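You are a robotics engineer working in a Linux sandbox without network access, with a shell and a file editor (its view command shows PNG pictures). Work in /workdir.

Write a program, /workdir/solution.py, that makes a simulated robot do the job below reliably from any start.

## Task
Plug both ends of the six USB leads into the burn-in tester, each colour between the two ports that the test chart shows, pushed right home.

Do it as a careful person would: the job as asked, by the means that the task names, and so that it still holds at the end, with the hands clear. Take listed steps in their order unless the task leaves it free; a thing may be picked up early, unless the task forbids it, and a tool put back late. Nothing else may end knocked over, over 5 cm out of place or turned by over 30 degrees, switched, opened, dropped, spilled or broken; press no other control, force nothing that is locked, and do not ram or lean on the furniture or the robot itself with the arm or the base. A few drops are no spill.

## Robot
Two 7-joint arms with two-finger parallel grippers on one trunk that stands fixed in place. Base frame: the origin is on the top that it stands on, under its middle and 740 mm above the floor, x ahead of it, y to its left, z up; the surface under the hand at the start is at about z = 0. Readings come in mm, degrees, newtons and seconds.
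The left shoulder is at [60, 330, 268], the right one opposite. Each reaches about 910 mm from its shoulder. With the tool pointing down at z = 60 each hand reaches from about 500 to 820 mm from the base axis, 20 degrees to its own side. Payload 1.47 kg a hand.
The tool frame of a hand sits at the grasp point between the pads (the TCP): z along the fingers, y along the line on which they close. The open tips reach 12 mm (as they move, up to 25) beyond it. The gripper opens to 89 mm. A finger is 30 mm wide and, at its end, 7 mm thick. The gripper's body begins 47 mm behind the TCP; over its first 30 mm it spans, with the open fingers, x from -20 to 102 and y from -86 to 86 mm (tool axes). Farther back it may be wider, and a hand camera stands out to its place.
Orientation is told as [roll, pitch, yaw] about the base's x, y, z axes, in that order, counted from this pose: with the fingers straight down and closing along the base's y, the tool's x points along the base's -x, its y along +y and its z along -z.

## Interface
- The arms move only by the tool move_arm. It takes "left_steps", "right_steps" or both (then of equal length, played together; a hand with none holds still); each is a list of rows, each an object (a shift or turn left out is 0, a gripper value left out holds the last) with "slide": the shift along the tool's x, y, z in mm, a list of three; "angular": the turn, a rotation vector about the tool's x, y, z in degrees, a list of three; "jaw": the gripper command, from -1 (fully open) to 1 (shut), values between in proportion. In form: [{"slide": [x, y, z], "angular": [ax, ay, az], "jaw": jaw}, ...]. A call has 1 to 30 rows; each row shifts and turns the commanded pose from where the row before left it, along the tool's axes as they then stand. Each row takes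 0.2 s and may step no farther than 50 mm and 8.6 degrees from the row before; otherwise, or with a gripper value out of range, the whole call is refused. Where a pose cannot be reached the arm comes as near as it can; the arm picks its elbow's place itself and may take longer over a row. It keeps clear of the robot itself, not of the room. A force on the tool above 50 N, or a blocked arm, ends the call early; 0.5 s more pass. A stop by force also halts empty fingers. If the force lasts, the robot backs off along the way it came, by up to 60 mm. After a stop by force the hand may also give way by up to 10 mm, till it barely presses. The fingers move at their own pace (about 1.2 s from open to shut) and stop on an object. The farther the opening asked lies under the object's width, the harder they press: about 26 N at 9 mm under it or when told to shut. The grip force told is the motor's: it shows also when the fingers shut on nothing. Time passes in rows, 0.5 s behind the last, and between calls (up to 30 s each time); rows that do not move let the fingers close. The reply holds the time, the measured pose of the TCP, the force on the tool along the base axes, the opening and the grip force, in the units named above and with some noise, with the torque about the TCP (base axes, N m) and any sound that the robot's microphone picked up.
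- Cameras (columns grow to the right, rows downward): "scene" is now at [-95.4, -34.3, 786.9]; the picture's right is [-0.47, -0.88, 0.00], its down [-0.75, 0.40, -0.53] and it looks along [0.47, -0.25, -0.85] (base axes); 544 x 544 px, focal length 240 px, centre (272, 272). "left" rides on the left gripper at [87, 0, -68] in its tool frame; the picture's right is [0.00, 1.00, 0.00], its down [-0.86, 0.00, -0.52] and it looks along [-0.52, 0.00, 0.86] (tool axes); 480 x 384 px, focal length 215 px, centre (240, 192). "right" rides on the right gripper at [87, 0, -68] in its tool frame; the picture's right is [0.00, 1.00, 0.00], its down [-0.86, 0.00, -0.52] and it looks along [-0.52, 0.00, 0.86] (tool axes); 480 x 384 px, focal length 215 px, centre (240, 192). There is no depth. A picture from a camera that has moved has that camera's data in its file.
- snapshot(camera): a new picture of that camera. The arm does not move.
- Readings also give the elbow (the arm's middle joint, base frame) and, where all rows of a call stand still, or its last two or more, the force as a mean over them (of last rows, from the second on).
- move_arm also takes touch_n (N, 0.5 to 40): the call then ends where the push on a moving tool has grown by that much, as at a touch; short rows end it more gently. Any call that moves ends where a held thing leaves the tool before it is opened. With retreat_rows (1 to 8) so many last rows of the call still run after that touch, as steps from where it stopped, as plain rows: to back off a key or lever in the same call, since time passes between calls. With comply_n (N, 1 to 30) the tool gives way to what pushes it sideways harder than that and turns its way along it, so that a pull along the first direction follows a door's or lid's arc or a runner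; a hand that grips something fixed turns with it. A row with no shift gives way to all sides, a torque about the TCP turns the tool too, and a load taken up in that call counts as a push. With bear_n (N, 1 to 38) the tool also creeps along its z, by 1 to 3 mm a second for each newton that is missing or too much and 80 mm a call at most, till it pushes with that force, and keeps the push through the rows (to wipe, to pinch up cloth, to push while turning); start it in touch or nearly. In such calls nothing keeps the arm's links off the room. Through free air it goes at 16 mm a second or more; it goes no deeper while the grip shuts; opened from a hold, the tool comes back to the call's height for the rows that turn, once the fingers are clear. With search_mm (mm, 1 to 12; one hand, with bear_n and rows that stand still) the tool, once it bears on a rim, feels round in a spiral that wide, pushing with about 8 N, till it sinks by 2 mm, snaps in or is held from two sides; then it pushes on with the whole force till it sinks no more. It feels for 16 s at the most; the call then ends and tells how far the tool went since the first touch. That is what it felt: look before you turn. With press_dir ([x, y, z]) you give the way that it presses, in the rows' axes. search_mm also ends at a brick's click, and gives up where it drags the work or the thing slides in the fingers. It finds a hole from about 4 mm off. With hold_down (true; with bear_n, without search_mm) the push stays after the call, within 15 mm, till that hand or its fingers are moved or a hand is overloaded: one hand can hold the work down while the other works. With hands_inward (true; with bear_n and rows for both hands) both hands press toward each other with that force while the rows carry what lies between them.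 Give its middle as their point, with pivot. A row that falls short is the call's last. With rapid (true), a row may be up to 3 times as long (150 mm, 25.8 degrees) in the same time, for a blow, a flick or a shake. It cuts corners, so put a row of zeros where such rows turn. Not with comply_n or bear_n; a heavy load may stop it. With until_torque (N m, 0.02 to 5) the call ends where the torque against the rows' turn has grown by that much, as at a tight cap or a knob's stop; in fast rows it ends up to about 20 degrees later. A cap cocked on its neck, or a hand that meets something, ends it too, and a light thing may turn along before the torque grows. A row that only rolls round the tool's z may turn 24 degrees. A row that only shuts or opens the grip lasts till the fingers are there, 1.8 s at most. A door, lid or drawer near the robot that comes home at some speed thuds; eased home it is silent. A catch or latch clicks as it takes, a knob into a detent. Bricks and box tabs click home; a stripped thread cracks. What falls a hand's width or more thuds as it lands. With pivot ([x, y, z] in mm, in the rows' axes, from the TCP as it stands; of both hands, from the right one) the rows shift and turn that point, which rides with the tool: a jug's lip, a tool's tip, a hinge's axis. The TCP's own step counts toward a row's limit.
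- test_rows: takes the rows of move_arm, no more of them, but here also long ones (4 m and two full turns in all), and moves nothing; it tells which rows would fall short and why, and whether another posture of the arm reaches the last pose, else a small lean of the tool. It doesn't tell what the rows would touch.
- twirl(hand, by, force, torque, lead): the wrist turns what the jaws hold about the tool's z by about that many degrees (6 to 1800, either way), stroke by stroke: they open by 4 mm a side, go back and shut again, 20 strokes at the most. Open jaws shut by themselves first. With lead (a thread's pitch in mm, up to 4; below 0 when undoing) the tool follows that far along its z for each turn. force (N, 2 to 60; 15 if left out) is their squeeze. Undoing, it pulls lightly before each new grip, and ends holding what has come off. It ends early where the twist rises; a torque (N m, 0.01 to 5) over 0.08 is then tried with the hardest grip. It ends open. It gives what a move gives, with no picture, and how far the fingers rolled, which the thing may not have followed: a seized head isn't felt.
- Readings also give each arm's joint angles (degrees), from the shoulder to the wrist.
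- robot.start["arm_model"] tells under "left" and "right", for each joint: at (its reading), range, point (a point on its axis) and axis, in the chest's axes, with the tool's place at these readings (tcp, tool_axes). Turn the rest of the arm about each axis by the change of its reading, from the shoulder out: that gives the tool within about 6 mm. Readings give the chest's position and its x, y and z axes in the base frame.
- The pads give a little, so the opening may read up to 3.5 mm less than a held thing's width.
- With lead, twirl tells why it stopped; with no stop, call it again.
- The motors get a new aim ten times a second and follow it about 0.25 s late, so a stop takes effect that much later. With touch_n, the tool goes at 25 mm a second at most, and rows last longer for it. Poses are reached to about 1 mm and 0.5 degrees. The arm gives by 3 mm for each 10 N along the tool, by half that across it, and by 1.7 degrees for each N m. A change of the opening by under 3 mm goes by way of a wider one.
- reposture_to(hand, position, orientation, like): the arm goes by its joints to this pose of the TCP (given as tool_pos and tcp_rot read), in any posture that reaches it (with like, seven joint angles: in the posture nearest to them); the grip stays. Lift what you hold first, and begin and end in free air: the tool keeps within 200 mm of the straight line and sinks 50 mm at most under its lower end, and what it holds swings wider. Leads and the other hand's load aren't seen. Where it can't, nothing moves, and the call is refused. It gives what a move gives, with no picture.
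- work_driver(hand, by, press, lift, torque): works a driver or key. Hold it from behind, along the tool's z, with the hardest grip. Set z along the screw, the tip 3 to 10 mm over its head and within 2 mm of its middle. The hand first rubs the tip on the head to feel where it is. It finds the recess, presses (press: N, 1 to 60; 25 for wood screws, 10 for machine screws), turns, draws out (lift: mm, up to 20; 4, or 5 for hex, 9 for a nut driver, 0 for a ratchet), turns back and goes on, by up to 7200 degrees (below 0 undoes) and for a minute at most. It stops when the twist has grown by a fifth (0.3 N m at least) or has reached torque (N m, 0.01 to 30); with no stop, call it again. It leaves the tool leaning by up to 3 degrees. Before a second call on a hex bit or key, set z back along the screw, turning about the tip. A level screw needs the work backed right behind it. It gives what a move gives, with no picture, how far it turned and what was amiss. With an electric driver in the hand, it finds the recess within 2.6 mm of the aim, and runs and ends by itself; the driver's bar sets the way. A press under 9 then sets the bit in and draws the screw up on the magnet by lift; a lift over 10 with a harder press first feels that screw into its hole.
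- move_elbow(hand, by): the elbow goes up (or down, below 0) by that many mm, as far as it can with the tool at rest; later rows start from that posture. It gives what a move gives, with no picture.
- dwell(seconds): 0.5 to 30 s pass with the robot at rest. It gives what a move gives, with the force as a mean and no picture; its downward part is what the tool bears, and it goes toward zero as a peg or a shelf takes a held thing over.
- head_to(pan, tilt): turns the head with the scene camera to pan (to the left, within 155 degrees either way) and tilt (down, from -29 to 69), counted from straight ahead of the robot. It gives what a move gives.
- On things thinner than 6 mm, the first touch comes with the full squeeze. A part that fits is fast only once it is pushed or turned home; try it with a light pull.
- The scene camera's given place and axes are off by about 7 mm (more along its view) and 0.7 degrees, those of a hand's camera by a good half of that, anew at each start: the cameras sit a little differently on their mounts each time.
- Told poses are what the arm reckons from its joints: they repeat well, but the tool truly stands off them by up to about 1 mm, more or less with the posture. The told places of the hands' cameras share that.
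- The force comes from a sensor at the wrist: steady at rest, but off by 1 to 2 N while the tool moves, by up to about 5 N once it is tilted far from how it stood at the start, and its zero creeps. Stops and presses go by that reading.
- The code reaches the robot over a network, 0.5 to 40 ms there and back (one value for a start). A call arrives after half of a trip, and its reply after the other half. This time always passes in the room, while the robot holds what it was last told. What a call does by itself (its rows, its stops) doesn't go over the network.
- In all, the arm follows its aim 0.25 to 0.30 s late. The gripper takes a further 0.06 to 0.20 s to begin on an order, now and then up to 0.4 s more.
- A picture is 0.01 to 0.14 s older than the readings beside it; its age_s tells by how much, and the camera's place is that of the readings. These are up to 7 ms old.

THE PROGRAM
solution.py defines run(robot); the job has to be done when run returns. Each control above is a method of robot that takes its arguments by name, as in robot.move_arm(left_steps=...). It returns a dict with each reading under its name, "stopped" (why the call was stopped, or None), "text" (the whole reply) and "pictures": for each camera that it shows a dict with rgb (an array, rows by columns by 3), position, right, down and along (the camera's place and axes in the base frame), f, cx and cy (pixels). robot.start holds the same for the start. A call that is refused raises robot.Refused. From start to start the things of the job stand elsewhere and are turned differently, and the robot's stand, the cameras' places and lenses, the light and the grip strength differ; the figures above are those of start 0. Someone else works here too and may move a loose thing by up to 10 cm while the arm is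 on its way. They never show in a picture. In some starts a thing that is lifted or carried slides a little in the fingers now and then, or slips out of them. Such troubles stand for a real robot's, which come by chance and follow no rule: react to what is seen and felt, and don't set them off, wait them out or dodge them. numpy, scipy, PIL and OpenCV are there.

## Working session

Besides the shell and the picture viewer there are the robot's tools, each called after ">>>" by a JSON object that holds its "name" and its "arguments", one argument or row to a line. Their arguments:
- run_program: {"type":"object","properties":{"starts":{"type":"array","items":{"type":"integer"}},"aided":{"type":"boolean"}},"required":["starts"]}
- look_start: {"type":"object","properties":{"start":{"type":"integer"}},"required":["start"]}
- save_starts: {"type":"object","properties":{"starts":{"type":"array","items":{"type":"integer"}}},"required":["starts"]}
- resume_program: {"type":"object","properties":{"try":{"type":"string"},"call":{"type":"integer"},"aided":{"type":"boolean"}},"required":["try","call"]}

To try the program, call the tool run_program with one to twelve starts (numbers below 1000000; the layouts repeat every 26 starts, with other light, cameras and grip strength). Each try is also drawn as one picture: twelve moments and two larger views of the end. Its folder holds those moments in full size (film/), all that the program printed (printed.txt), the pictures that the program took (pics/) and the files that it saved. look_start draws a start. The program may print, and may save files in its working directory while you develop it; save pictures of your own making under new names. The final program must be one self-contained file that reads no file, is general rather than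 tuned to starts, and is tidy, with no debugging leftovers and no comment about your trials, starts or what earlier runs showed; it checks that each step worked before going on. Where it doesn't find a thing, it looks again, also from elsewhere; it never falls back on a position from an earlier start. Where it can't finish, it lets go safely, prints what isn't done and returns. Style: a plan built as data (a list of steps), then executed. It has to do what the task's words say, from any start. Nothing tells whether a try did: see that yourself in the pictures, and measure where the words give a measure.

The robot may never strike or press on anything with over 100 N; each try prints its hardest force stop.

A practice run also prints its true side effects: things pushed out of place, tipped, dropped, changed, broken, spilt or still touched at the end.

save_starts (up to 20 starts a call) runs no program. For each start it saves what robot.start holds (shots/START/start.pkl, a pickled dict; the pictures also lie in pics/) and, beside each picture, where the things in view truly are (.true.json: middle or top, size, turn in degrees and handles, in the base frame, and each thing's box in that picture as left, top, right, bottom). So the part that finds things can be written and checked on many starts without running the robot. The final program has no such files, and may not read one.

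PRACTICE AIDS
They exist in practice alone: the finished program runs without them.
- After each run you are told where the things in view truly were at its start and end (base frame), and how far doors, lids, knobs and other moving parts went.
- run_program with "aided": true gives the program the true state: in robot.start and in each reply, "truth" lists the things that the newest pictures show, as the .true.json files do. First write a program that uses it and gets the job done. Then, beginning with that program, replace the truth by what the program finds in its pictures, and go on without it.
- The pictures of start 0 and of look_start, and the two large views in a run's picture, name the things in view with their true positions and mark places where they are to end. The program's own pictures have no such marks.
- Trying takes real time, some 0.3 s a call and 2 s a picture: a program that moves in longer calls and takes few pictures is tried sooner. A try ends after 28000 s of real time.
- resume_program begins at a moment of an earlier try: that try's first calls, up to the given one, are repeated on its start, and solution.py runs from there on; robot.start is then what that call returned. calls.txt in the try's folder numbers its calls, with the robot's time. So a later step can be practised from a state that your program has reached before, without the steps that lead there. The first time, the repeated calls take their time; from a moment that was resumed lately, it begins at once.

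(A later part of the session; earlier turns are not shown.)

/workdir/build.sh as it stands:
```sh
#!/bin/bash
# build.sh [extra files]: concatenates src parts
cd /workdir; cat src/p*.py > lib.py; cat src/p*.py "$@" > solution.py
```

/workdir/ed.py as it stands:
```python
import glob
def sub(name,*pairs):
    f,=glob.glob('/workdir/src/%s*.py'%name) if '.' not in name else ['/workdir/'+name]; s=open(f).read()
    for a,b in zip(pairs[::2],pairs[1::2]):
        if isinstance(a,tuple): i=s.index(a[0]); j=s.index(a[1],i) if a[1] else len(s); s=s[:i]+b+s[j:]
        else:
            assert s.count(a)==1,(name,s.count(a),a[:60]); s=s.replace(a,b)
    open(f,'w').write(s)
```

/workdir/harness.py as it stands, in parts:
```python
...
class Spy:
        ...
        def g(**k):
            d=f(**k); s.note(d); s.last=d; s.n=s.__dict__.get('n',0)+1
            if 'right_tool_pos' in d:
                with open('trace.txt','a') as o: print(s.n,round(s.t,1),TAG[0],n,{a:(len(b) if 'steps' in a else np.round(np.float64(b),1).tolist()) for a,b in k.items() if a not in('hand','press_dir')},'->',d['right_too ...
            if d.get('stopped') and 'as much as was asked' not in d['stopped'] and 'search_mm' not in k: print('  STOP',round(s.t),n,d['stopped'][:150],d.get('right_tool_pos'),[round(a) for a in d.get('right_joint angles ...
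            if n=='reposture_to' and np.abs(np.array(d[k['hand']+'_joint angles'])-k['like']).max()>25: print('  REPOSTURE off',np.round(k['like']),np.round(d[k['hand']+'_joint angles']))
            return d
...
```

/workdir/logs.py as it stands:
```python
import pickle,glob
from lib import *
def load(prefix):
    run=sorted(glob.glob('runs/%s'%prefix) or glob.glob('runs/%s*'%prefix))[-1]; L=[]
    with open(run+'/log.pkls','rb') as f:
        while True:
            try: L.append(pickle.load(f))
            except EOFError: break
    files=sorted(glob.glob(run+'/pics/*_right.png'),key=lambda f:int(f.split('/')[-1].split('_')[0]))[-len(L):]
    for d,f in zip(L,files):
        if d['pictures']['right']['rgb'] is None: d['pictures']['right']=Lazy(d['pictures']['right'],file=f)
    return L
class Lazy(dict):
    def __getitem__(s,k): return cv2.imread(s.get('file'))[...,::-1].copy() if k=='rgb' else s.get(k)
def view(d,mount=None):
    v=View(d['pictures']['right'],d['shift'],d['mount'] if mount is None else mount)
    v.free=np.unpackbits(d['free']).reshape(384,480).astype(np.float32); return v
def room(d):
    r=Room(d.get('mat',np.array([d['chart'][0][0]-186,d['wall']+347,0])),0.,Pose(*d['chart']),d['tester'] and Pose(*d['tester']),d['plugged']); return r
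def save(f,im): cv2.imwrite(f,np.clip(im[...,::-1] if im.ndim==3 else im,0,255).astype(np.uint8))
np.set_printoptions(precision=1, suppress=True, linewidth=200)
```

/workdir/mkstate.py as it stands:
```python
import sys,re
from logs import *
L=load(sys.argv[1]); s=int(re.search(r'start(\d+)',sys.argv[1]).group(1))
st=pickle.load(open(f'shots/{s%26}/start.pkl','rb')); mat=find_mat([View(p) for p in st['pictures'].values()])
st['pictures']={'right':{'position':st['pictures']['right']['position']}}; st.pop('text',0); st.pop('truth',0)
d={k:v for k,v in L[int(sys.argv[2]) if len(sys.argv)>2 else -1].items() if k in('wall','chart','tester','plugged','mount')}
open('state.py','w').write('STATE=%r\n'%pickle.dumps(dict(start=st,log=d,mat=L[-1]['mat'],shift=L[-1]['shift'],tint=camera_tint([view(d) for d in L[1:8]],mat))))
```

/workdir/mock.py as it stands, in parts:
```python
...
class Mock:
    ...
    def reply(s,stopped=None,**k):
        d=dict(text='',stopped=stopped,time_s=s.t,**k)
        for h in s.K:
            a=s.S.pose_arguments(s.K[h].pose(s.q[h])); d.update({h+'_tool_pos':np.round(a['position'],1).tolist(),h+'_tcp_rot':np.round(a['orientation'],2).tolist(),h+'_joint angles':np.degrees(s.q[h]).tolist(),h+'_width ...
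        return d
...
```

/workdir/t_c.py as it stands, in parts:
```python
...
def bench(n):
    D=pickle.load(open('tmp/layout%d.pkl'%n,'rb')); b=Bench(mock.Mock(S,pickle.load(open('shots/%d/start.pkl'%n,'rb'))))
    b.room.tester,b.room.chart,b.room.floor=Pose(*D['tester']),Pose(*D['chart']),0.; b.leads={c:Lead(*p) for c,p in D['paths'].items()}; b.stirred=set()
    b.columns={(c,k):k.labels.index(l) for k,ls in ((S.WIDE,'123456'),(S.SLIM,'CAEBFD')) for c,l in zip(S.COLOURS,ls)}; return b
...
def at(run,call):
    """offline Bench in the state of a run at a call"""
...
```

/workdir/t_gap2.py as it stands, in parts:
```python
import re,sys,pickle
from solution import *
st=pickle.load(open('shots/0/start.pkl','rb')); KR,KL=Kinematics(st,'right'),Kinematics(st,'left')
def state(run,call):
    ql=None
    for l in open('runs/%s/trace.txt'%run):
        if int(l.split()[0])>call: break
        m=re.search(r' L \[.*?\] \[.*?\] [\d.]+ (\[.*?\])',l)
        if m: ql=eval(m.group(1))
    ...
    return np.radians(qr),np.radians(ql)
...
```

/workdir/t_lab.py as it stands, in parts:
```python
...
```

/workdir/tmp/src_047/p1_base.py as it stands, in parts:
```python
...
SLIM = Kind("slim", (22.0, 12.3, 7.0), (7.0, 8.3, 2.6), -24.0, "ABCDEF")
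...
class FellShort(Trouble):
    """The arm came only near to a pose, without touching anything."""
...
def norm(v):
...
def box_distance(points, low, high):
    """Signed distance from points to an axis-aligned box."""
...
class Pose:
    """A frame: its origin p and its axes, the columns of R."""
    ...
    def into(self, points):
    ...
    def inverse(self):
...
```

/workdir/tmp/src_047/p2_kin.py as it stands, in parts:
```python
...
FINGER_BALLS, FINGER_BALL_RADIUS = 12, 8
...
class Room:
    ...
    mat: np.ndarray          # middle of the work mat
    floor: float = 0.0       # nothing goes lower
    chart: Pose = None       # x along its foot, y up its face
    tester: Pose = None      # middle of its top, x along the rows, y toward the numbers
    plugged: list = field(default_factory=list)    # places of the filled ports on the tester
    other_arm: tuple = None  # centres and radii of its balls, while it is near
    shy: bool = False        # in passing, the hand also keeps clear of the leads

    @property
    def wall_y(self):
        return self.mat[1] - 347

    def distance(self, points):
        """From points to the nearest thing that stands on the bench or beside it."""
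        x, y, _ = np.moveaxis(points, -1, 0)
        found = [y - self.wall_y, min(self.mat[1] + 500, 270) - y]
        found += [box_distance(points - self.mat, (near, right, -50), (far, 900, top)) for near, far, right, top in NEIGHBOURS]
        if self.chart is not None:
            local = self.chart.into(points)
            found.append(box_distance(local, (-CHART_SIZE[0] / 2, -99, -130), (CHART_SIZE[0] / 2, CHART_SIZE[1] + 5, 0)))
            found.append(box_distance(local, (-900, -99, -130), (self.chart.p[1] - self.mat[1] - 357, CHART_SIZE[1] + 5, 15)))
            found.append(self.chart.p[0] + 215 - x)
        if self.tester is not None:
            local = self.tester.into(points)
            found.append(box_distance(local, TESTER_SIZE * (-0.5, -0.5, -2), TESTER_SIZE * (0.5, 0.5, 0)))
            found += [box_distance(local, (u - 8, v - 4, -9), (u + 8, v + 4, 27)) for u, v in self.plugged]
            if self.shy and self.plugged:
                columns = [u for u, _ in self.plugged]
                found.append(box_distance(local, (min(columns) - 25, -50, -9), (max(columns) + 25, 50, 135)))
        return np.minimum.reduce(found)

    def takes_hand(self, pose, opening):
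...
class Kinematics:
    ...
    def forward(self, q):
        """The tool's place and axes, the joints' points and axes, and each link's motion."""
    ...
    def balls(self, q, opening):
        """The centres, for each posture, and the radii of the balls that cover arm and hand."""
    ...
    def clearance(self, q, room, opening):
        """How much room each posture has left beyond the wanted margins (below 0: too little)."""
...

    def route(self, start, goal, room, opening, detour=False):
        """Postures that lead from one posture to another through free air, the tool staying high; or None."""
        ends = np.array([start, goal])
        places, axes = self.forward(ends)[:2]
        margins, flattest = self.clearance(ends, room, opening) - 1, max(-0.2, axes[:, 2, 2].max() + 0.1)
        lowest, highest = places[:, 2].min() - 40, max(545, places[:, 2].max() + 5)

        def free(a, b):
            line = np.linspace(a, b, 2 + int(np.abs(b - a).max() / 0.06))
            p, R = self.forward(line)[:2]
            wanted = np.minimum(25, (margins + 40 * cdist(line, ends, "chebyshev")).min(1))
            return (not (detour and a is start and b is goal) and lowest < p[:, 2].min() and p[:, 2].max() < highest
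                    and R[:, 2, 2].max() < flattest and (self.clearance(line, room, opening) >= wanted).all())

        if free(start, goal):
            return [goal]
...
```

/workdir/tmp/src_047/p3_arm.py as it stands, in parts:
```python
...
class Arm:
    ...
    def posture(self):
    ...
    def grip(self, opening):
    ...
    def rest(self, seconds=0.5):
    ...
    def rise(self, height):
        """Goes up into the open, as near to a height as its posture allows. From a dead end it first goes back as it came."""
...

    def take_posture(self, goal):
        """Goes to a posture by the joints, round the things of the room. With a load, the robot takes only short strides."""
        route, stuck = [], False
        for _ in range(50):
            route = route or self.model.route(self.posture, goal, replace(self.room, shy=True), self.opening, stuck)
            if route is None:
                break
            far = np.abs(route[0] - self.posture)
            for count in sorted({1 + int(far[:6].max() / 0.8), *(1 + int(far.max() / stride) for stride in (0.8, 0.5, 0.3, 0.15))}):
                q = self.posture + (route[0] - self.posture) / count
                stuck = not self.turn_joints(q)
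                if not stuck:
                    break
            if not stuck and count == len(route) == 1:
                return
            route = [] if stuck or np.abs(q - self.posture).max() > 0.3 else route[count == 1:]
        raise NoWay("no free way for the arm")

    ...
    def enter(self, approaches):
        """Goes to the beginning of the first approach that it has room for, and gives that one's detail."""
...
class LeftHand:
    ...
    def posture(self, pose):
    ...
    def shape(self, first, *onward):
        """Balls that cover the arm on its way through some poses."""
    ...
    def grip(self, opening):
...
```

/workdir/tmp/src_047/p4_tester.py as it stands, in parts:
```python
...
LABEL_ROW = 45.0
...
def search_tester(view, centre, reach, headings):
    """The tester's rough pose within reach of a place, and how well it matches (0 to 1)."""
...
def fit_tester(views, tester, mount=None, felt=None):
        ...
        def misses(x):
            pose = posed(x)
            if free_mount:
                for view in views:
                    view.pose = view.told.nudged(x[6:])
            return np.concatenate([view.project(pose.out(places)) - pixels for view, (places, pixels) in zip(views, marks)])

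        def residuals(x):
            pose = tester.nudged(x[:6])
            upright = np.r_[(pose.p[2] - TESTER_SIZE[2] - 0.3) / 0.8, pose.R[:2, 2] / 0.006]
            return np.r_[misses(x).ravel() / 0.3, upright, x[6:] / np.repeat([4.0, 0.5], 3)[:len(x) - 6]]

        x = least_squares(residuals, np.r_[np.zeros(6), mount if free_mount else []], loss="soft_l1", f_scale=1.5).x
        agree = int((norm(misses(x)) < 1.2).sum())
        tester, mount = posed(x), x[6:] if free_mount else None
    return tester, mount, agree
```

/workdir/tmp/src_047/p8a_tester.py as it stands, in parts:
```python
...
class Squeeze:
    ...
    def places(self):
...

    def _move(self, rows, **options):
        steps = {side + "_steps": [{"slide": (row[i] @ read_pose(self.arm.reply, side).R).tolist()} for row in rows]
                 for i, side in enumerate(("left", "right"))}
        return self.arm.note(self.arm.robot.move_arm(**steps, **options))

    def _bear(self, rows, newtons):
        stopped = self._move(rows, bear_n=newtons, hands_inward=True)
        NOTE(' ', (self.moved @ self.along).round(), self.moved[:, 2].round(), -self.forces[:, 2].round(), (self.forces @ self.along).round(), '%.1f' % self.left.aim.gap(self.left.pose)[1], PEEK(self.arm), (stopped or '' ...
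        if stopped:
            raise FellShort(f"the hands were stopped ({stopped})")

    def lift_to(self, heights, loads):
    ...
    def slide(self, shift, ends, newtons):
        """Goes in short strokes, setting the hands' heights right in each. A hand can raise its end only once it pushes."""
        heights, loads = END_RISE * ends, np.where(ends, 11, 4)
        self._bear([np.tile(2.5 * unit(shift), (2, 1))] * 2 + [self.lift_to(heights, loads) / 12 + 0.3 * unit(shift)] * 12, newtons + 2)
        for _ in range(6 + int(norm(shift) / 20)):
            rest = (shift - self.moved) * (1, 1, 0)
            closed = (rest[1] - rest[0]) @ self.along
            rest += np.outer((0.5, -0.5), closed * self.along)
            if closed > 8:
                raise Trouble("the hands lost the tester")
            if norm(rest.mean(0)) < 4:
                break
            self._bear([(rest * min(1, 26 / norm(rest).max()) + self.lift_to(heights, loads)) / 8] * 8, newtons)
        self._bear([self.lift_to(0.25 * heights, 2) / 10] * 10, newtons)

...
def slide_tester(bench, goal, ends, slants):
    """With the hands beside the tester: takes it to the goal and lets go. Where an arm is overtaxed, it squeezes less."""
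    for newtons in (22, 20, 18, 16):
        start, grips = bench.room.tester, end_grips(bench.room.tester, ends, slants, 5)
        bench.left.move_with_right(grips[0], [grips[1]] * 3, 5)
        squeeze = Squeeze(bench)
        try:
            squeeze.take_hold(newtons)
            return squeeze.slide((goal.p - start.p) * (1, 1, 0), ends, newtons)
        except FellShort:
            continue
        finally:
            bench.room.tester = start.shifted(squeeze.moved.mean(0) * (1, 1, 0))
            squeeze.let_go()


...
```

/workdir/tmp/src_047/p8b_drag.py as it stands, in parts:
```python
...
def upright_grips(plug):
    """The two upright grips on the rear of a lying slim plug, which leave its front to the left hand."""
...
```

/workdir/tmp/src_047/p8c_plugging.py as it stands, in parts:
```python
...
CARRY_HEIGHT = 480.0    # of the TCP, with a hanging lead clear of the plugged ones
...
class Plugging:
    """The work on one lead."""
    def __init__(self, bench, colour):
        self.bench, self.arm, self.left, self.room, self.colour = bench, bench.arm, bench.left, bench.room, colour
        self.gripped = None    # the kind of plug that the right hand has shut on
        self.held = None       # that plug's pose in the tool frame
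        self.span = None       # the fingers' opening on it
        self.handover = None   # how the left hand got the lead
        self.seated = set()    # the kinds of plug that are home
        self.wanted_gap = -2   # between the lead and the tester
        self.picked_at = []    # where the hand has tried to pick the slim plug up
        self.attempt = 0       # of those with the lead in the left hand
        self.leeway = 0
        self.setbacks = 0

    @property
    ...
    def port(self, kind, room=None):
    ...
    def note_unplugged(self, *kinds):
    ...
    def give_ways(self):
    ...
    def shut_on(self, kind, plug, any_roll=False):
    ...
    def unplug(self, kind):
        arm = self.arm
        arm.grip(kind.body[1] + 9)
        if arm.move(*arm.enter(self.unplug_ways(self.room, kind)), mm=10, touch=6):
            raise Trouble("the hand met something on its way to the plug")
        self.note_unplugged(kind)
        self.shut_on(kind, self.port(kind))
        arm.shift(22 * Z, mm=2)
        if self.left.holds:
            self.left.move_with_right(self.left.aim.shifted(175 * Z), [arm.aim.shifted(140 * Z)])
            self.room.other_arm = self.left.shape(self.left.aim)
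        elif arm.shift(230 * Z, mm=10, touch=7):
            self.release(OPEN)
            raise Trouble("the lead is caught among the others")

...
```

```bash
cd /workdir && export OMP_NUM_THREADS=1 OPENBLAS_NUM_THREADS=1 && cat >> t_lab.py <<'E'
for run in sorted({x[0] for x in R}): print(run,int(run)%26,[(x[1],x[3]) for x in R if x[0]==run and not x[2]])
E
python t_lab.py 047; cat show.py
```

```text
True 76 labels [(2, 1), (3, 5), (4, 4), (5, 16), (6, 21), (7, 18), (8, 11)] all<6 7 lost []
False 72 labels [(0, 17), (2, 2), (3, 5), (4, 9), (5, 15), (6, 12), (7, 3), (8, 8), (9, 1)] all<6 28 lost []
261 1 [(27, 18), (35, 12), (49, 5), (57, 6), (65, 2), (79, 4)]
262 2 [(28, 14), (36, 6), (59, 10), (72, 5), (108, 2), (122, 0)]
264 4 [(44, 11), (58, 10), (72, 12), (92, 0), (109, 0)]
265 5 [(28, 8), (36, 7), (44, 11), (52, 6), (66, 0), (83, 0)]
266 6 [(24, 16), (32, 12), (46, 6), (54, 6), (68, 5), (82, 5)]
271 11 [(22, 15), (36, 5), (59, 10), (67, 4), (87, 7), (95, 0)]
273 13 [(27, 12), (41, 14), (49, 7), (63, 7), (71, 0), (88, 0)]
275 15 [(39, 9), (59, 11), (67, 0), (90, 9), (111, 6), (155, 0)]
276 16 [(21, 16), (29, 8), (37, 9), (51, 10), (59, 0), (76, 0)]
278 18 [(27, 9), (53, 15), (79, 9), (104, 9), (112, 0), (129, 0)]
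279 19 [(22, 9), (43, 9), (68, 9), (82, 9), (141, 0), (158, 0), (187, 5)]
282 22 [(21, 15), (35, 11), (52, 14), (66, 4), (80, 6), (94, 0)]
import sys
from logs import *
L=load(sys.argv[1])
cols=int(sys.argv[2]);s=float(sys.argv[3]); idx=[]
for a in sys.argv[4:]:
    if ':' in a: i,j=a.split(':'); idx+=list(range(len(L)))[int(i or 0):int(j) if j else None]
    elif a.lstrip('-').isdigit(): idx.append(int(a)%len(L))
    else: idx+=[k for k,d in enumerate(L) if a in d['tag']]
ims=[]
for k in idx or range(len(L)):
    d=L[k];im=d['pictures']['right']['rgb'][...,::-1].copy()
    im=cv2.resize(im,(int(480*s),int(384*s)),interpolation=cv2.INTER_CUBIC if s>=1 else cv2.INTER_AREA)
    cv2.putText(im,f"{k} {d['tag']}",(3,14),0,.5,(255,0,255),1); ims.append(im)
while len(ims)%cols: ims.append(ims[0]*0)
cv2.imwrite('tmp/a.png',np.vstack([np.hstack(ims[i:i+cols]) for i in range(0,len(ims),cols)]))
```

```bash
cd /workdir && export OMP_NUM_THREADS=1 OPENBLAS_NUM_THREADS=1 && python t_carry.py 045 046 047; grep -n "^110[0-6] " runs/047_start264/trace.txt | cut -c1-420; grep -n "def set_down_fingers" -B32 -A22 src/p8b_drag.py
```

```text
045_start208 [(599, 33, 0, 363, 3.2)]
045_start212 [(998, -34, 341, 361, 14.1)]
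045_start217 [(783, -4, 446, 479, 2.1), (939, -6, 430, 479, 1.5)]
045_start226 [(118, 999, 0, 361, 3.5)]
045_start227 [(530, -6, 256, 243, 1.4)]
046_start237 [(535, -33, 355, 360, 2.2)]
046_start238 [(957, -46, 345, 365, 0.9)]
046_start248 [(80, 999, 0, None, 3.1), (153, 34, 0, None, 3.4), (228, 25, 0, None, 3.9), (353, 25, 0, 478, 4.1), (533, 20, 0, 362, 5.4), (696, 22, 0, 360, 4.8)]
046_start249 [(965, -9, 332, None, 1.4)]
046_start252 [(519, 19, 0, None, 3.1), (598, 23, 0, 482, 3.5)]
046_start253 [(498, -18, 256, 243, 1.3), (948, -5, 335, None, 0.8)]
046_start257 [(72, 999, 0, 245, 4.3), (185, -1, 447, 362, 4.3), (286, 82, 0, 244, 4.6)]
047_start262 [(466, -11, 240, 246, 2.2)]
047_start264 [(1101, -45, 242, 243, 13.6)]
047_start276 [(224, 22, 0, 364, 4.5), (518, 22, 0, 362, 4.7)]
047_start278 [(671, 14, 0, 244, 3.3), (890, 27, 0, 368, 3.2)]
047_start279 [(735, 18, 0, None, 3.7), (882, 19, 0, 247, 3.4), (1077, 31, 0, 361, 3.4)]
265 138 [241.  242.  243.  243.7 246.  362. ]
954:1100 1882.4 red lead: pick it up move_arm {'right_steps': 25, 'touch_n': 6.0} -> [258.5, -536.3, 245.2] [0.1, -0.2, -134.4] q [33, 48, -116, 126, -138, -82, 35] F [-0.3, 0.4, 0.2] w 12.5   {'stops so far': 1}
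955:1101 1883.3 red lead: give it to the left hand move_arm {'right_steps': 1} -> [274.8, -553.0, 244.9] [0.0, -0.1, -134.4] q [29, 47, -111, 122, -137, -82, 36] F [0.1, 0.4, -0.1] w 12.5   {'stops so far': 1}
956:1102 1884.5 red lead: give it to the left hand move_arm {'right_steps': 1} -> [274.7, -552.7, 244.9] [0.1, -0.1, -134.4] q [29, 47, -111, 122, -136, -82, 36] F [-0.12, 0.56, 0.05] w 12.5   {'stops so far': 1}
957:1103 1885.8 red lead: give it to the left hand reposture_to {'position': [408.6, -622.1, 272.3], 'orientation': [28.6, 0.8, -125.9], 'like': [35.1, 29.0, -102.9, 113.3, -127.6, -56.3, 39.0]} -> [408.8, -621.8, 272.7] [28.7, 0.8, -125.8] q [35, 30, -104, 114, -126, -57, 38] F [-0.6, 0.7, 0.2] w 12.5   {'stops so far': 1}
958:1104 1887.3 red lead: give it to the left hand reposture_to {'position': [563.9, -573.4, 306.4], 'orientation': [55.1, 11.1, -117.5], 'like': [43.8, -3.5, -81.6, 119.4, -119.7, -14.5, 30.8]} -> [559.1, -574.6, 300.3] [54.3, 10.5, -117.6] q [43, -3, -81, 120, -120, -15, 31] F [-11.3, 0.4, -7.5] w 12.5   {'stops so far': 1}
959:1105 1888.9 red lead: give it to the left hand reposture_to {'position': [602.9, -501.3, 449.2], 'orientation': [73.5, 25.0, -119.0], 'like': [52.8, -37.3, -59.6, 125.2, -113.1, 27.9, 23.5]} -> [603.0, -501.0, 449.2] [73.4, 24.9, -118.9] q [51, -36, -59, 125, -113, 26, 24] F [-1.0, 0.2, -0.5] w 12.5 pop  {'stops so far': 1}
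960:1106 1890.2 red lead: give it to the left hand reposture_to {'position': [607.9, -477.8, 448.3], 'orientation': [50.8, 40.1, -147.6], 'like': [66.7, -40.5, -57.6, 119.9, -90.0, 52.8, 29.4]} -> [607.8, -477.6, 447.8] [50.8, 40.0, -147.5] q [63, -37, -57, 120, -88, 49, 29] F [-1.0, 0.2, -0.3] w 12.5   {'stops so far': 1}
1-# ---------------------------------------------------------------- drawing a lead within reach
2-
3-def finger_room(grip, opening, discs):
4-    """How far some discs stay from the ground that the fingers sweep as they shut."""
5-    tips = Pose(grip.out(FINGER_REACH * Z), turn(Z, heading(grip.R[:, 1]) + 90))
6-    half = np.array([FINGER_HALF_WIDTH, opening / 2 + 7])
7-    return (box_distance(tips.into(discs[:, :3])[:, :2], -half, half) - discs[:, 3]).min()
8-
9-
10-def upright_grips(plug):
11-    """The two upright grips on the rear of a lying slim plug, which leave its front to the left hand."""
12-    flat = Pose(plug.out(-15 * X), turn(Z, heading(plug.R[:, 0])))
13-    return [flat @ Pose((-9, 0, 23), hand_axes(facing)) for facing in (180, 0)]
14-
15-
16:def set_down_fingers(arm, grip):
17-    """Lowers the fingers till their tips are just clear of the bench."""
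18-    arm.move(grip.shifted(16 * Z), mm=20, settle=2)
19-    if arm.move(grip.shifted(-2.5 * Z), mm=3, touch=3):
20-        arm.shift(1.5 * Z)
21-    else:
22-        arm.move(grip.shifted(-1 * Z))
23-
24-
25-def pinches(bench, colour):
26-    """The grips in which the arm can pinch a lead on the bench: (awkwardness, point of the path, pose, opening), the best first."""
27-    path, others, found = bench.leads[colour].path, bench.other_discs(colour), []
28-    for index in (1, *range(8, LEAD_POINTS - 8, 3), LEAD_POINTS - 2):
29-        along = unit(path[min(index + 3, LEAD_POINTS - 1)] - path[max(index - 3, 0)])
30-        opening, rolls = (15.0, (0, 6, -6)) if 1 < index < LEAD_POINTS - 2 else (20.0 if index == 1 else 24.0, (0, 7, -7, 13, -13))
31-        for flip, lean, roll in product((0, 180), (0, -25, 25), rolls):
32-            axes = turn(along, roll) @ hand_axes(heading(along) + flip, lean)
33-            tip = path[index] * (1, 1, 0) + (opening / 2 + 7) * abs(np.sin(np.radians(roll))) * Z
34-            grip = Pose(tip - axes @ (-np.sign(lean) * FINGER_HALF_WIDTH, 0, FINGER_REACH), axes)
35-            if finger_room(grip, opening, others) > 1:
36-                found.append((2.5 * index + 2 * abs(lean) + 0.6 * roll ** 2, index, grip, opening))
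37-    margins = bench.arm.model.reaches([grip for _, _, grip, _ in found], bench.room, 18)
38-    found = [(cost + 3 * max(10 - margin, 0), *rest) for (cost, *rest), margin in zip(found, margins) if margin > 0]
```

```bash
cd /workdir && export OMP_NUM_THREADS=1 OPENBLAS_NUM_THREADS=1 && cat > t_sg.py <<'E'
import re,sys,glob
from t_gap2 import *
for run in sorted(r for a in sys.argv[1:] for r in glob.glob('runs/%s*'%a)):
    G=[]
    for l in open(run+'/trace.txt'):
        if 'hands_inward' in l:
            ql=np.radians(eval(re.search(r' L \[.*?\] \[.*?\] -?[\d.]+ (\[.*?\])',l).group(1))); qr=np.radians(eval(re.search(r' q (\[.*?\])',l).group(1)))
            a,ra=KR.balls(qr[None],0); b,rb=KL.balls(ql[None],0); D=cdist(a[0],b[0])-ra[:,None]-rb
            if not G: n=l.split()[0]
            G.append('%d%s'%(D.min(),'!' if 'other arm' in l else '*' if 'limit' in l or 'blocked' in l else ''))
        elif G:
            if min(int(g.strip('!*')) for g in G)<45: print(run[5:],int(run[-3:])%26,n,' '.join(G))
            G=[]
E
python t_sg.py 041 042 045 046 047; grep slid runs/047_start275/notes.txt; grep "other arm" runs/047_start275/trace.txt | head -2 | cut -c1-600; cat runs/047_start275/printed.txt | cut -c1-200
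```

```text
041_start145 15 73 97 94 73 62 54 50 37 39 40
041_start145 15 114 22 29 34 53 52 58 66 79 95 110 128 133 130
042_start160 4 72 44 35 66 86 104 114
042_start160 4 942 102 98 96 77 72 60 44 44
042_start171 15 667 82 74 65 50 47 44 47 36
042_start171 15 956 34 35 55 55
045_start212 4 85 35 46 65 96 113 114
046_start238 4 87 39 48 69 97 118 117
046_start238 4 722 91 90 76 70 48 43 32 29 29 39
047_start275 15 477 114 109 87 58 36 12 -9!
047_start275 15 487 8 -11 -8!
047_start275 15 493 6 8 4!
047_start275 15 499 19 7 12
047_start275 15 986 31 42 55
047_start275 15 1132 39 39 56 68 89 111 110
slide [ -31. -149.    0.] [ True False] (42, 4, -15)
slid [-2.8  3.3 -0.6] 3
slide [ 62. 255.   0.] [ True  True] (4, 4, 0)
slide [ 19. 109.   1.] [False False] (20, 4, -15)
slid [ 1.  -1.5 -1.3] 0
483 808.3 red lead: get the tester out of the way move_arm {'left_steps': 8, 'right_steps': 8, 'bear_n': 22.0, 'hands_inward': 1.0} -> [256.9, -587.1, 41.2] [-3.7, -14.3, -173.6] q [-11, 3, -36, 149, -12, 41, -44] F [-0.1, 0.0, -0.5] w 0.0 L [236.8, -313.6, 62.5] [1.3, 1.6, 1.2] 0.0 [50, 50, 42, 88, 108, -22, -44]  stopped in row 8 (left hand): the arm was blocked (forearm on the other arm); the commanded pose is now the measured one {'the left forearm leant on something, up to 51 N': '', 'hardest press of base, trunk or arm so far': '60 N', 'stops so far': 1}
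489 819.2 red lead: get the tester out of the way move_arm {'left_steps': 8, 'right_steps': 8, 'bear_n': 20.0, 'hands_inward': 1.0} -> [257.1, -591.2, 41.3] [-3.3, -14.4, -174.0] q [-12, 3, -36, 148, -12, 41, -44] F [-0.4, -0.3, -0.5] w 0.0 L [240.4, -317.8, 58.1] [1.2, 1.2, 1.7] 0.0 [48, 53, 45, 87, 106, -24, -44]  stopped in row 2 (right hand): the arm was blocked (upper arm on the other arm); the commanded pose is now the measured one {'the left forearm leant on something, up to 45 N': '', 'hardest press of base, trunk or arm so far': '60 N', 'stops so far': 2}
black lead: bring the slim plug within reach: the arm fell short of its way 82
black lead: bring the slim plug within reach: the arm fell short of its way 138
  STOP 808 move_arm stopped in row 8 (left hand): the arm was blocked (forearm on the other arm); the commanded pose is now the measured one [256.9, -587.1, 41.2] [-11, 3, -36, 149, -12, 41, -44] [-0.
  STOP 819 move_arm stopped in row 2 (right hand): the arm was blocked (upper arm on the other arm); the commanded pose is now the measured one [257.1, -591.2, 41.3] [-12, 3, -36, 148, -12, 41, -44] [
  STOP 832 move_arm stopped in row 8 (left hand): the arm was blocked (hand on the other arm); the commanded pose is now the measured one [249.6, -609.4, 41.0] [-14, 5, -37, 146, -10, 41, -48] [-0.2, 
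  REPOSTURE off [-14. -44.   3. 160.   7. -26. -94.] [  38.  -45.  -20.  152.   57.  -46. -155.]
  REPOSTURE off [ 40. -67. -32. 108. -32. 100. -11.] [  3. -48. -30. 110.  -4.  89. -38.]
  STOP 1307 move_arm stopped in row 5 (left hand): the arm was blocked (arm near the other arm); the commanded pose is now the measured one [372.2, -490.5, 256.7] [5, -7, -18, 120, -21, 91, -36] [0.2,
white lead: take the hanging wide plug: the arm was stopped (stopped in row 5 (left hand): the arm was blocked (arm near the other 776
black lead: bring the slim plug within reach: the arm has no room for it 937
black lead: get the tester out of the way: the hands lost the tester 995
```

```bash
cd /workdir && export OMP_NUM_THREADS=1 OPENBLAS_NUM_THREADS=1 && python - <<'E'
from ed import sub
sub('p4',"""        agree = int((norm(misses(x)) < 1.2).sum())
""","""        rows = np.concatenate([places[:, 1] for places, _ in marks])[norm(misses(x)) < 1.2]
        agree = min(len(rows), 2 * np.sum(np.abs(rows) == LABEL_ROW))    # the ports alone would also fit a column farther on
""")
sub('p7',"""            for view in views:
                rough, _ = search_tester(view, known.p, reach, heading""","""            for farther, view in product((0, 50), views):
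                rough, _ = search_tester(view, known.p, reach + farther, heading""")
sub('p8c',"""        self.note_unplugged(kind)
        self.shut_on(kind, self.port(kind))
""","""        self.empty_grips = self.empty_grips + 1 if arm.grip(0) < kind.body[2] - 1 else 0
        if self.empty_grips > 1:
            self.note_unplugged(kind)
        self.shut_on(kind, self.port(kind))
        self.note_unplugged(kind)
""","""        self.leeway = 0
        self.setbacks = 0
""","""        self.empty_grips = 0   # in a row, at a port that was thought to be filled
        self.leeway = 0
        self.setbacks = 0
""")
sub('p2',"""            if self.shy and self.plugged:
                columns = [u for u, _ in self.plugged]
                found.append(box_distance(local, (min(columns) - 25, -50, -9), (max(columns) + 25, 50, 135)))
        return np.minimum.reduce(found)
""","""        return np.minimum.reduce(found + [self.loop_distance(points)] if self.shy else found)

    def loop_distance(self, points):
        \"\"\"From points to the space in which the plugged leads arch.\"\"\"
        columns = [u for u, _ in self.plugged]
        if self.tester is None or not columns:
            return np.full(points.shape[:-1], np.inf)
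        return box_distance(self.tester.into(points), (min(columns) - 25, -50, -300), (max(columns) + 25, 50, 135))
""",
"""    def route(self, start, goal, room, opening, detour=False):
        \"\"\"Postures that lead from one posture to another through free air, the tool staying high; or None.\"\"\"
""","""    def route(self, start, goal, room, opening, detour, hanging):
        \"\"\"Postures that lead from one posture to another through free air, the tool staying high; or None.

        What hangs so far down from the tool keeps off the plugged leads.
        \"\"\"
""",
"""max(545, places[:, 2].max() + 5)
""","""max(545, places[:, 2].max() + 5)
        berth = min(30, room.loop_distance(places - hanging * Z).min() - 6)
""",
"""                    and R[:, 2, 2].max() < flattest and (self.clearance(line, room, opening) >= wanted).all())
""","""                    and R[:, 2, 2].max() < flattest and room.loop_distance(p - hanging * Z).min() >= berth
                    and (self.clearance(line, room, opening) >= wanted).all())
""")
sub('p3',"""    def take_posture(self, goal):
""","""    def route_to(self, goal, detour):
        lengths = (270, 210, 0) if self.asked_opening == 0 and self.opening > 3 else (0,)    # of the lead that it holds
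        routes = (self.model.route(self.posture, goal, replace(self.room, shy=True), self.opening, detour, length) for length in lengths)
        return next(filter(None, routes), None)

    def take_posture(self, goal):
""","route or self.model.route(self.posture, goal, replace(self.room, shy=True), self.opening, stuck)","route or self.route_to(goal, stuck)")
sub('p8a',"""    def _move(self, rows, **options):
""","""    @property
    def room_between(self):
        \"\"\"The gap between the two arms, of which the robot takes no care while it squeezes.\"\"\"
        (left, left_radii), (right, right_radii) = self.left.model.balls(np.radians([self.arm.reply["left_joint angles"]]), 0), self.arm.model.balls(self.arm.posture[None], 0)
        return (cdist(left[0], right[0]) - left_radii[:, None] - right_radii).min()

    def _move(self, rows, **options):
""","""            raise FellShort(f"the hands were stopped ({stopped})")
""","""            raise (Trouble if "other arm" in stopped else FellShort)(f"the hands were stopped ({stopped})")
""","""        for _ in range(6 + int(norm(shift) / 20)):
""","""        earlier_room = self.room_between
        for _ in range(6 + int(norm(shift) / 20)):
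""","""            if norm(rest.mean(0)) < 4:
                break
""","""            if norm(rest.mean(0)) < 4 or 2 * self.room_between - earlier_room < 18:
                break
            earlier_room = self.room_between
""","""    except FellShort:
        bench.balked_tilts.append""","""    except Trouble:
        bench.balked_tilts.append""")
sub('p8a',"""        (left, left_radii), (right, right_radii) = self.left.model.balls(np.radians([self.arm.reply["left_joint angles"]]), 0), self.arm.model.balls(self.arm.posture[None], 0)
""","""        left, left_radii = self.left.model.balls(np.radians([self.arm.reply["left_joint angles"]]), 0)
        right, right_radii = self.arm.model.balls(self.arm.posture[None], 0)
""")
E
./build.sh harness.py; cat > t_rt.py <<'E'
from t_c import *
import time
for run,call,c in (('047_start264',1100,'red'),('047_start262',465,'red'),('046_start253',497,'red'),('045_start212',997,'red'),('046_start238',956,'red'),('046_start237',534,'red'),('045_start227',529,'red')):
    l=[l for l in open('runs/%s/trace.txt'%run) if int(l.split()[0])==call+1][0]; c=l.split()[2]
    b=at(run,call); w=Plugging(b,c); a=b.arm; a.asked_opening=0; w.gripped=SLIM; w.span=a.opening
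    for k in (0,1):
        b=at(run,call); w=Plugging(b,c); a=b.arm; a.asked_opening=0; w.gripped=SLIM; w.span=a.opening
        w.held=upright_grips(Pose())[k].inverse(); Q=[a.posture]; f=a.note
        a.note=lambda r,f=f:(f(r),Q.append(a.posture))[0]
        t=time.time(); a.rise(CARRY_HEIGHT); a.enter(w.give_ways())
        p=np.concatenate([a.model.forward(np.linspace(x,y,10))[0] for x,y in zip(Q,Q[1:])])
        print(run,k,len(Q),'start',b.room.loop_distance(p[:1]-270*Z).round(),'min',b.room.loop_distance(p-270*Z).min().round(),'%.1fs'%(time.time()-t))
E
python t_rt.py
```

```text
047_start264 0 12 start [-7.] min -23.0 1.0s
047_start264 1 12 start [-7.] min -26.0 1.0s
047_start262 0 8 start [55.] min -11.0 0.6s
047_start262 1 10 start [55.] min -11.0 0.6s
046_start253 0 9 start [82.] min 55.0 0.7s
046_start253 1 10 start [82.] min 55.0 0.8s
045_start212 0 10 start [18.] min 4.0 0.6s
045_start212 1 10 start [18.] min 1.0 0.6s
046_start238 0 15 start [-10.] min -27.0 0.9s
046_start238 1 12 start [-10.] min -27.0 0.7s
046_start237 0 10 start [11.] min -15.0 0.7s
046_start237 1 10 start [11.] min -15.0 0.6s
045_start227 0 10 start [42.] min 35.0 0.6s
045_start227 1 9 start [42.] min 35.0 0.7s
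```

```bash
cd /workdir && export OMP_NUM_THREADS=1 OPENBLAS_NUM_THREADS=1 && cat >> t_rt.py <<'E'
        P=a.model.forward(np.array(Q))[0]
        if not k: print('    ',[(*map(round,b.room.tester.into(x)[:2]),round(x[2]),round(d)) for x,d in zip(P,b.room.loop_distance(P-270*Z))],sorted({float(u) for u,v in b.room.plugged}))
E
python t_rt.py
```

```text
047_start264 0 12 start [-7.] min -23.0 1.0s
     [(-24, -44, 246, -7), (-8, -28, 246, -23), (-8, -28, 246, -23), (17, -98, 257, 47), (26, -156, 263, 105), (130, 19, 238, 11), (136, 239, 270, 191), (161, 242, 270, 197), (90, 211, 308, 162), (48, 110, 399, 61), (-84, 30, 507, 53), (-93, 12, 507, 53)] [-95.0, -57.0, -19.0, 19.0, 57.0, 95.0]
047_start264 1 12 start [-7.] min -26.0 1.0s
047_start262 0 8 start [55.] min -11.0 0.6s
     [(175, 51, 247, 55), (109, 35, 247, -11), (109, 35, 247, -11), (-57, 150, 358, 101), (-75, 210, 407, 161), (-6, 193, 508, 154), (-50, 16, 507, 53), (-50, 16, 507, 53)] [-95.0, -19.0, 19.0, 57.0, 95.0]
047_start262 1 10 start [55.] min -11.0 0.5s
046_start253 0 9 start [82.] min 55.0 0.6s
     [(166, 27, 242, 82), (171, 46, 242, 87), (171, 46, 242, 87), (269, 237, 275, 263), (278, 347, 331, 355), (270, 372, 422, 372), (324, 213, 474, 291), (105, 55, 507, 56), (103, 14, 507, 55)] [-95.0, -57.0, -19.0, 19.0, 57.0]
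046_start253 1 10 start [82.] min 55.0 0.8s
045_start212 0 10 start [18.] min 4.0 0.7s
     [(-13, -69, 245, 18), (2, -56, 363, 5), (2, -56, 363, 5), (103, -100, 379, 49), (114, 120, 446, 71), (185, 152, 476, 124), (159, 188, 440, 145), (30, 160, 538, 139), (-91, 16, 507, 53), (-93, 12, 507, 53)] [-95.0, -57.0, -19.0, 19.0, 57.0, 95.0]
045_start212 1 10 start [18.] min 1.0 0.6s
046_start238 0 15 start [-10.] min -27.0 0.9s
     [(-32, -40, 244, -10), (-13, -24, 244, -27), (-13, -24, 244, -27), (91, -97, 273, 47), (161, -164, 375, 120), (161, -86, 383, 51), (154, -1, 499, 50), (21, 33, 264, -17), (91, 204, 253, 154), (146, 299, 347, 251), (159, 276, 397, 229), (60, 203, 373, 153), (28, 102, 426, 52), (-73, 31, 507, 52), (-85, 13, 507, 52)] [-95.0, -57.0, -19.0, 19.0, 57.0, 95.0]
046_start238 1 12 start [-10.] min -27.0 0.7s
046_start237 0 10 start [11.] min -15.0 0.8s
     [(56, -61, 248, 11), (68, -34, 364, -15), (68, -34, 364, -15), (133, -72, 351, 25), (195, 90, 382, 84), (125, 210, 476, 162), (-31, 211, 522, 174), (-146, 157, 467, 111), (-50, 15, 507, 52), (-50, 15, 507, 52)] [-95.0, -57.0, -19.0, 19.0, 57.0, 95.0]
046_start237 1 10 start [11.] min -15.0 0.6s
045_start227 0 10 start [42.] min 35.0 0.6s
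     [(-159, -68, 243, 42), (-165, -11, 243, 44), (-165, -11, 243, 44), (-275, 28, 290, 154), (-118, 199, 348, 150), (66, 236, 398, 186), (-33, 250, 474, 201), (-94, 183, 418, 133), (25, 3, 507, 51), (25, 3, 507, 51)] [-95.0, -57.0, -19.0, 19.0, 57.0]
045_start227 1 9 start [42.] min 35.0 0.7s
```

```bash
cd /workdir && export OMP_NUM_THREADS=1 OPENBLAS_NUM_THREADS=1 && python - <<'E'
from ed import sub
sub('p2',"detour, hanging):","detour, berth):","What hangs so far down from the tool keeps off the plugged leads.","A lead that hangs from the tool gives the plugged ones so wide a berth.",
"""        berth = min(30, room.loop_distance(places - hanging * Z).min() - 6)
""","""        end_berths = room.loop_distance(places - HANGING * Z) - 12
""","""            wanted = np.minimum(25, (margins + 40 * cdist(line, ends, "chebyshev")).min(1))
""","""            from_ends = cdist(line, ends, "chebyshev")
            wanted, berths = np.minimum(25, (margins + 40 * from_ends).min(1)), np.minimum(berth, (end_berths + 60 * from_ends).min(1))
""","room.loop_distance(p - hanging * Z).min() >= berth","(room.loop_distance(p - HANGING * Z) >= berths).all()",
"FINGER_BALLS, FINGER_BALL_RADIUS = 12, 8\n","FINGER_BALLS, FINGER_BALL_RADIUS = 12, 8\nHANGING = 210.0    # from the TCP down to the part of a held lead that can catch on things\n")
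sub('p3',("        lengths = (270","        return next(filter"),"""        berths = (85, 45, 15) if self.asked_opening == 0 and self.opening > 3 else ()
        routes = (self.model.route(self.posture, goal, replace(self.room, shy=True), self.opening, detour, berth) for berth in (*berths, -np.inf))
""")
E
./build.sh harness.py; python t_rt.py
```

```text
047_start264 0 13 start [-7.] min -23.0 1.1s
     [(-24, -44, 246, -7), (-8, -28, 246, -23), (-8, -28, 246, -23), (72, -134, 297, 83), (118, -223, 410, 172), (64, -634, 286, 583), (6, -768, 360, 717), (-112, -796, 351, 745), (-134, -720, 358, 669), (-111, -589, 533, 544), (96, -282, 534, 244), (-84, 30, 507, 53), (-93, 12, 507, 53)] [-95.0, -57.0, -19.0, 19.0, 57.0, 95.0]
047_start264 1 13 start [-7.] min -23.0 0.9s
047_start262 0 8 start [55.] min -11.0 0.6s
     [(175, 51, 247, 55), (109, 35, 247, -11), (109, 35, 247, -11), (-57, 150, 358, 101), (-75, 210, 407, 161), (-6, 193, 508, 154), (-50, 16, 507, 53), (-50, 16, 507, 53)] [-95.0, -19.0, 19.0, 57.0, 95.0]
047_start262 1 10 start [55.] min -11.0 0.6s
046_start253 0 9 start [82.] min 55.0 0.7s
     [(166, 27, 242, 82), (171, 46, 242, 87), (171, 46, 242, 87), (269, 237, 275, 263), (278, 347, 331, 355), (270, 372, 422, 372), (324, 213, 474, 291), (105, 55, 507, 56), (103, 14, 507, 55)] [-95.0, -57.0, -19.0, 19.0, 57.0]
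046_start253 1 10 start [82.] min 55.0 0.7s
045_start212 0 10 start [18.] min -4.0 0.7s
     [(-13, -69, 245, 18), (2, -56, 363, 5), (2, -56, 363, 5), (73, -28, 488, 34), (114, 120, 446, 71), (185, 152, 476, 124), (159, 188, 440, 145), (30, 160, 538, 139), (-91, 16, 507, 53), (-93, 12, 507, 53)] [-95.0, -57.0, -19.0, 19.0, 57.0, 95.0]
045_start212 1 10 start [18.] min 5.0 0.7s
046_start238 0 14 start [-10.] min -27.0 0.9s
     [(-32, -40, 244, -10), (-13, -24, 244, -27), (-13, -24, 244, -27), (91, -97, 273, 47), (161, -164, 375, 120), (161, -86, 383, 51), (154, -1, 499, 50), (157, 159, 411, 114), (55, 287, 314, 238), (95, 303, 394, 254), (11, 261, 439, 212), (-220, 174, 504, 171), (-73, 31, 507, 52), (-85, 13, 507, 52)] [-95.0, -57.0, -19.0, 19.0, 57.0, 95.0]
046_start238 1 12 start [-10.] min -27.0 1.0s
046_start237 0 10 start [11.] min -48.0 0.6s
     [(56, -61, 248, 11), (68, -34, 364, -15), (68, -34, 364, -15), (82, 59, 465, 13), (195, 150, 476, 126), (141, 247, 412, 198), (54, 241, 498, 196), (-22, 149, 537, 129), (-50, 15, 507, 52), (-50, 15, 507, 52)] [-95.0, -57.0, -19.0, 19.0, 57.0, 95.0]
046_start237 1 9 start [11.] min -44.0 0.7s
045_start227 0 10 start [42.] min 35.0 0.8s
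     [(-159, -68, 243, 42), (-165, -11, 243, 44), (-165, -11, 243, 44), (-275, 28, 290, 154), (-118, 199, 348, 150), (66, 236, 398, 186), (-33, 250, 474, 201), (-94, 183, 418, 133), (25, 3, 507, 51), (25, 3, 507, 51)] [-95.0, -57.0, -19.0, 19.0, 57.0]
045_start227 1 10 start [42.] min 41.0 0.7s
```

```bash
cd /workdir && export OMP_NUM_THREADS=1 OPENBLAS_NUM_THREADS=1 && python - <<'E'
from ed import sub
sub('p2',"HANGING = 210.0","HANGING = 250.0",
"""        lowest, highest = places[:, 2].min() - 40, max(545, places[:, 2].max() + 5)
""","""        low, high = (min(0, places[:, 0].min() - 40), -np.inf, places[:, 2].min() - 40), max(545, places[:, 2].max() + 5)
""","lowest < p[:, 2].min() and p[:, 2].max() < highest","(low < p).all() and p[:, 2].max() < high")
sub('p3',"(85, 45, 15)","(70, 40, 10)")
import re,glob,numpy as np
X=[eval(re.search(r"-> (\[.*?\])",l).group(1)) for f in glob.glob('runs/04[5-7]*/trace.txt') for l in open(f) if 'reposture' in l and ' L [' not in l]
print(len(X),np.percentile(np.array(X),[0,.2,1,5,95,99,100],axis=0).round())
E
./build.sh harness.py; python t_rt.py
```

```text
5355 [[-399. -736.   89.]
 [  64. -702.  222.]
 [ 150. -664.  248.]
 [ 208. -605.  257.]
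 [ 603.   13.  505.]
 [ 647.   94.  525.]
 [ 701.  214.  552.]]
047_start264 0 11 start [-7.] min -23.0 0.9s
     [(-24, -44, 246, -7), (-8, -28, 246, -23), (-8, -28, 246, -23), (133, -69, 331, 23), (177, 101, 290, 78), (146, 217, 274, 170), (136, 257, 309, 209), (-1, 265, 382, 216), (-245, 181, 491, 185), (-84, 30, 507, 53), (-93, 12, 507, 53)] [-95.0, -57.0, -19.0, 19.0, 57.0, 95.0]
047_start264 1 13 start [-7.] min -23.0 0.7s
047_start262 0 8 start [55.] min -11.0 0.6s
     [(175, 51, 247, 55), (109, 35, 247, -11), (109, 35, 247, -11), (-57, 150, 358, 101), (-75, 210, 407, 161), (-6, 193, 508, 154), (-50, 16, 507, 53), (-50, 16, 507, 53)] [-95.0, -19.0, 19.0, 57.0, 95.0]
047_start262 1 10 start [55.] min -11.0 0.7s
046_start253 0 9 start [82.] min 55.0 0.7s
     [(166, 27, 242, 82), (171, 46, 242, 87), (171, 46, 242, 87), (269, 237, 275, 263), (278, 347, 331, 355), (270, 372, 422, 372), (324, 213, 474, 291), (105, 55, 507, 56), (103, 14, 507, 55)] [-95.0, -57.0, -19.0, 19.0, 57.0]
046_start253 1 10 start [82.] min 55.0 0.9s
045_start212 0 12 start [18.] min 5.0 0.7s
     [(-13, -69, 245, 18), (2, -56, 363, 5), (2, -56, 363, 5), (87, -91, 356, 40), (73, -28, 488, 34), (63, 72, 504, 56), (173, 135, 503, 113), (105, 184, 484, 138), (73, 187, 530, 158), (40, 151, 535, 131), (-91, 16, 507, 53), (-93, 12, 507, 53)] [-95.0, -57.0, -19.0, 19.0, 57.0, 95.0]
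045_start212 1 11 start [18.] min 5.0 0.6s
046_start238 0 11 start [-10.] min -27.0 1.1s
     [(-32, -40, 244, -10), (-13, -24, 244, -27), (-13, -24, 244, -27), (160, -159, 414, 115), (66, 27, 466, 9), (141, 173, 402, 125), (162, 220, 286, 175), (106, 250, 390, 201), (-220, 174, 504, 171), (-73, 31, 507, 52), (-85, 13, 507, 52)] [-95.0, -57.0, -19.0, 19.0, 57.0, 95.0]
046_start238 1 12 start [-10.] min -27.0 0.8s
046_start237 0 11 start [11.] min -17.0 0.8s
     [(56, -61, 248, 11), (68, -34, 364, -15), (68, -34, 364, -15), (156, -34, 356, 35), (85, 150, 422, 100), (159, 207, 445, 161), (141, 247, 412, 198), (54, 241, 498, 196), (-22, 149, 537, 129), (-50, 15, 507, 52), (-50, 15, 507, 52)] [-95.0, -57.0, -19.0, 19.0, 57.0, 95.0]
046_start237 1 11 start [11.] min -15.0 0.6s
045_start227 0 11 start [42.] min 41.0 0.6s
     [(-159, -68, 243, 42), (-165, -11, 243, 44), (-165, -11, 243, 44), (-275, 28, 290, 154), (-118, 199, 348, 150), (66, 236, 398, 186), (-33, 250, 474, 201), (-94, 183, 418, 133), (-11, 66, 528, 75), (25, 3, 507, 51), (25, 3, 507, 51)] [-95.0, -57.0, -19.0, 19.0, 57.0]
045_start227 1 10 start [42.] min 41.0 0.7s
```

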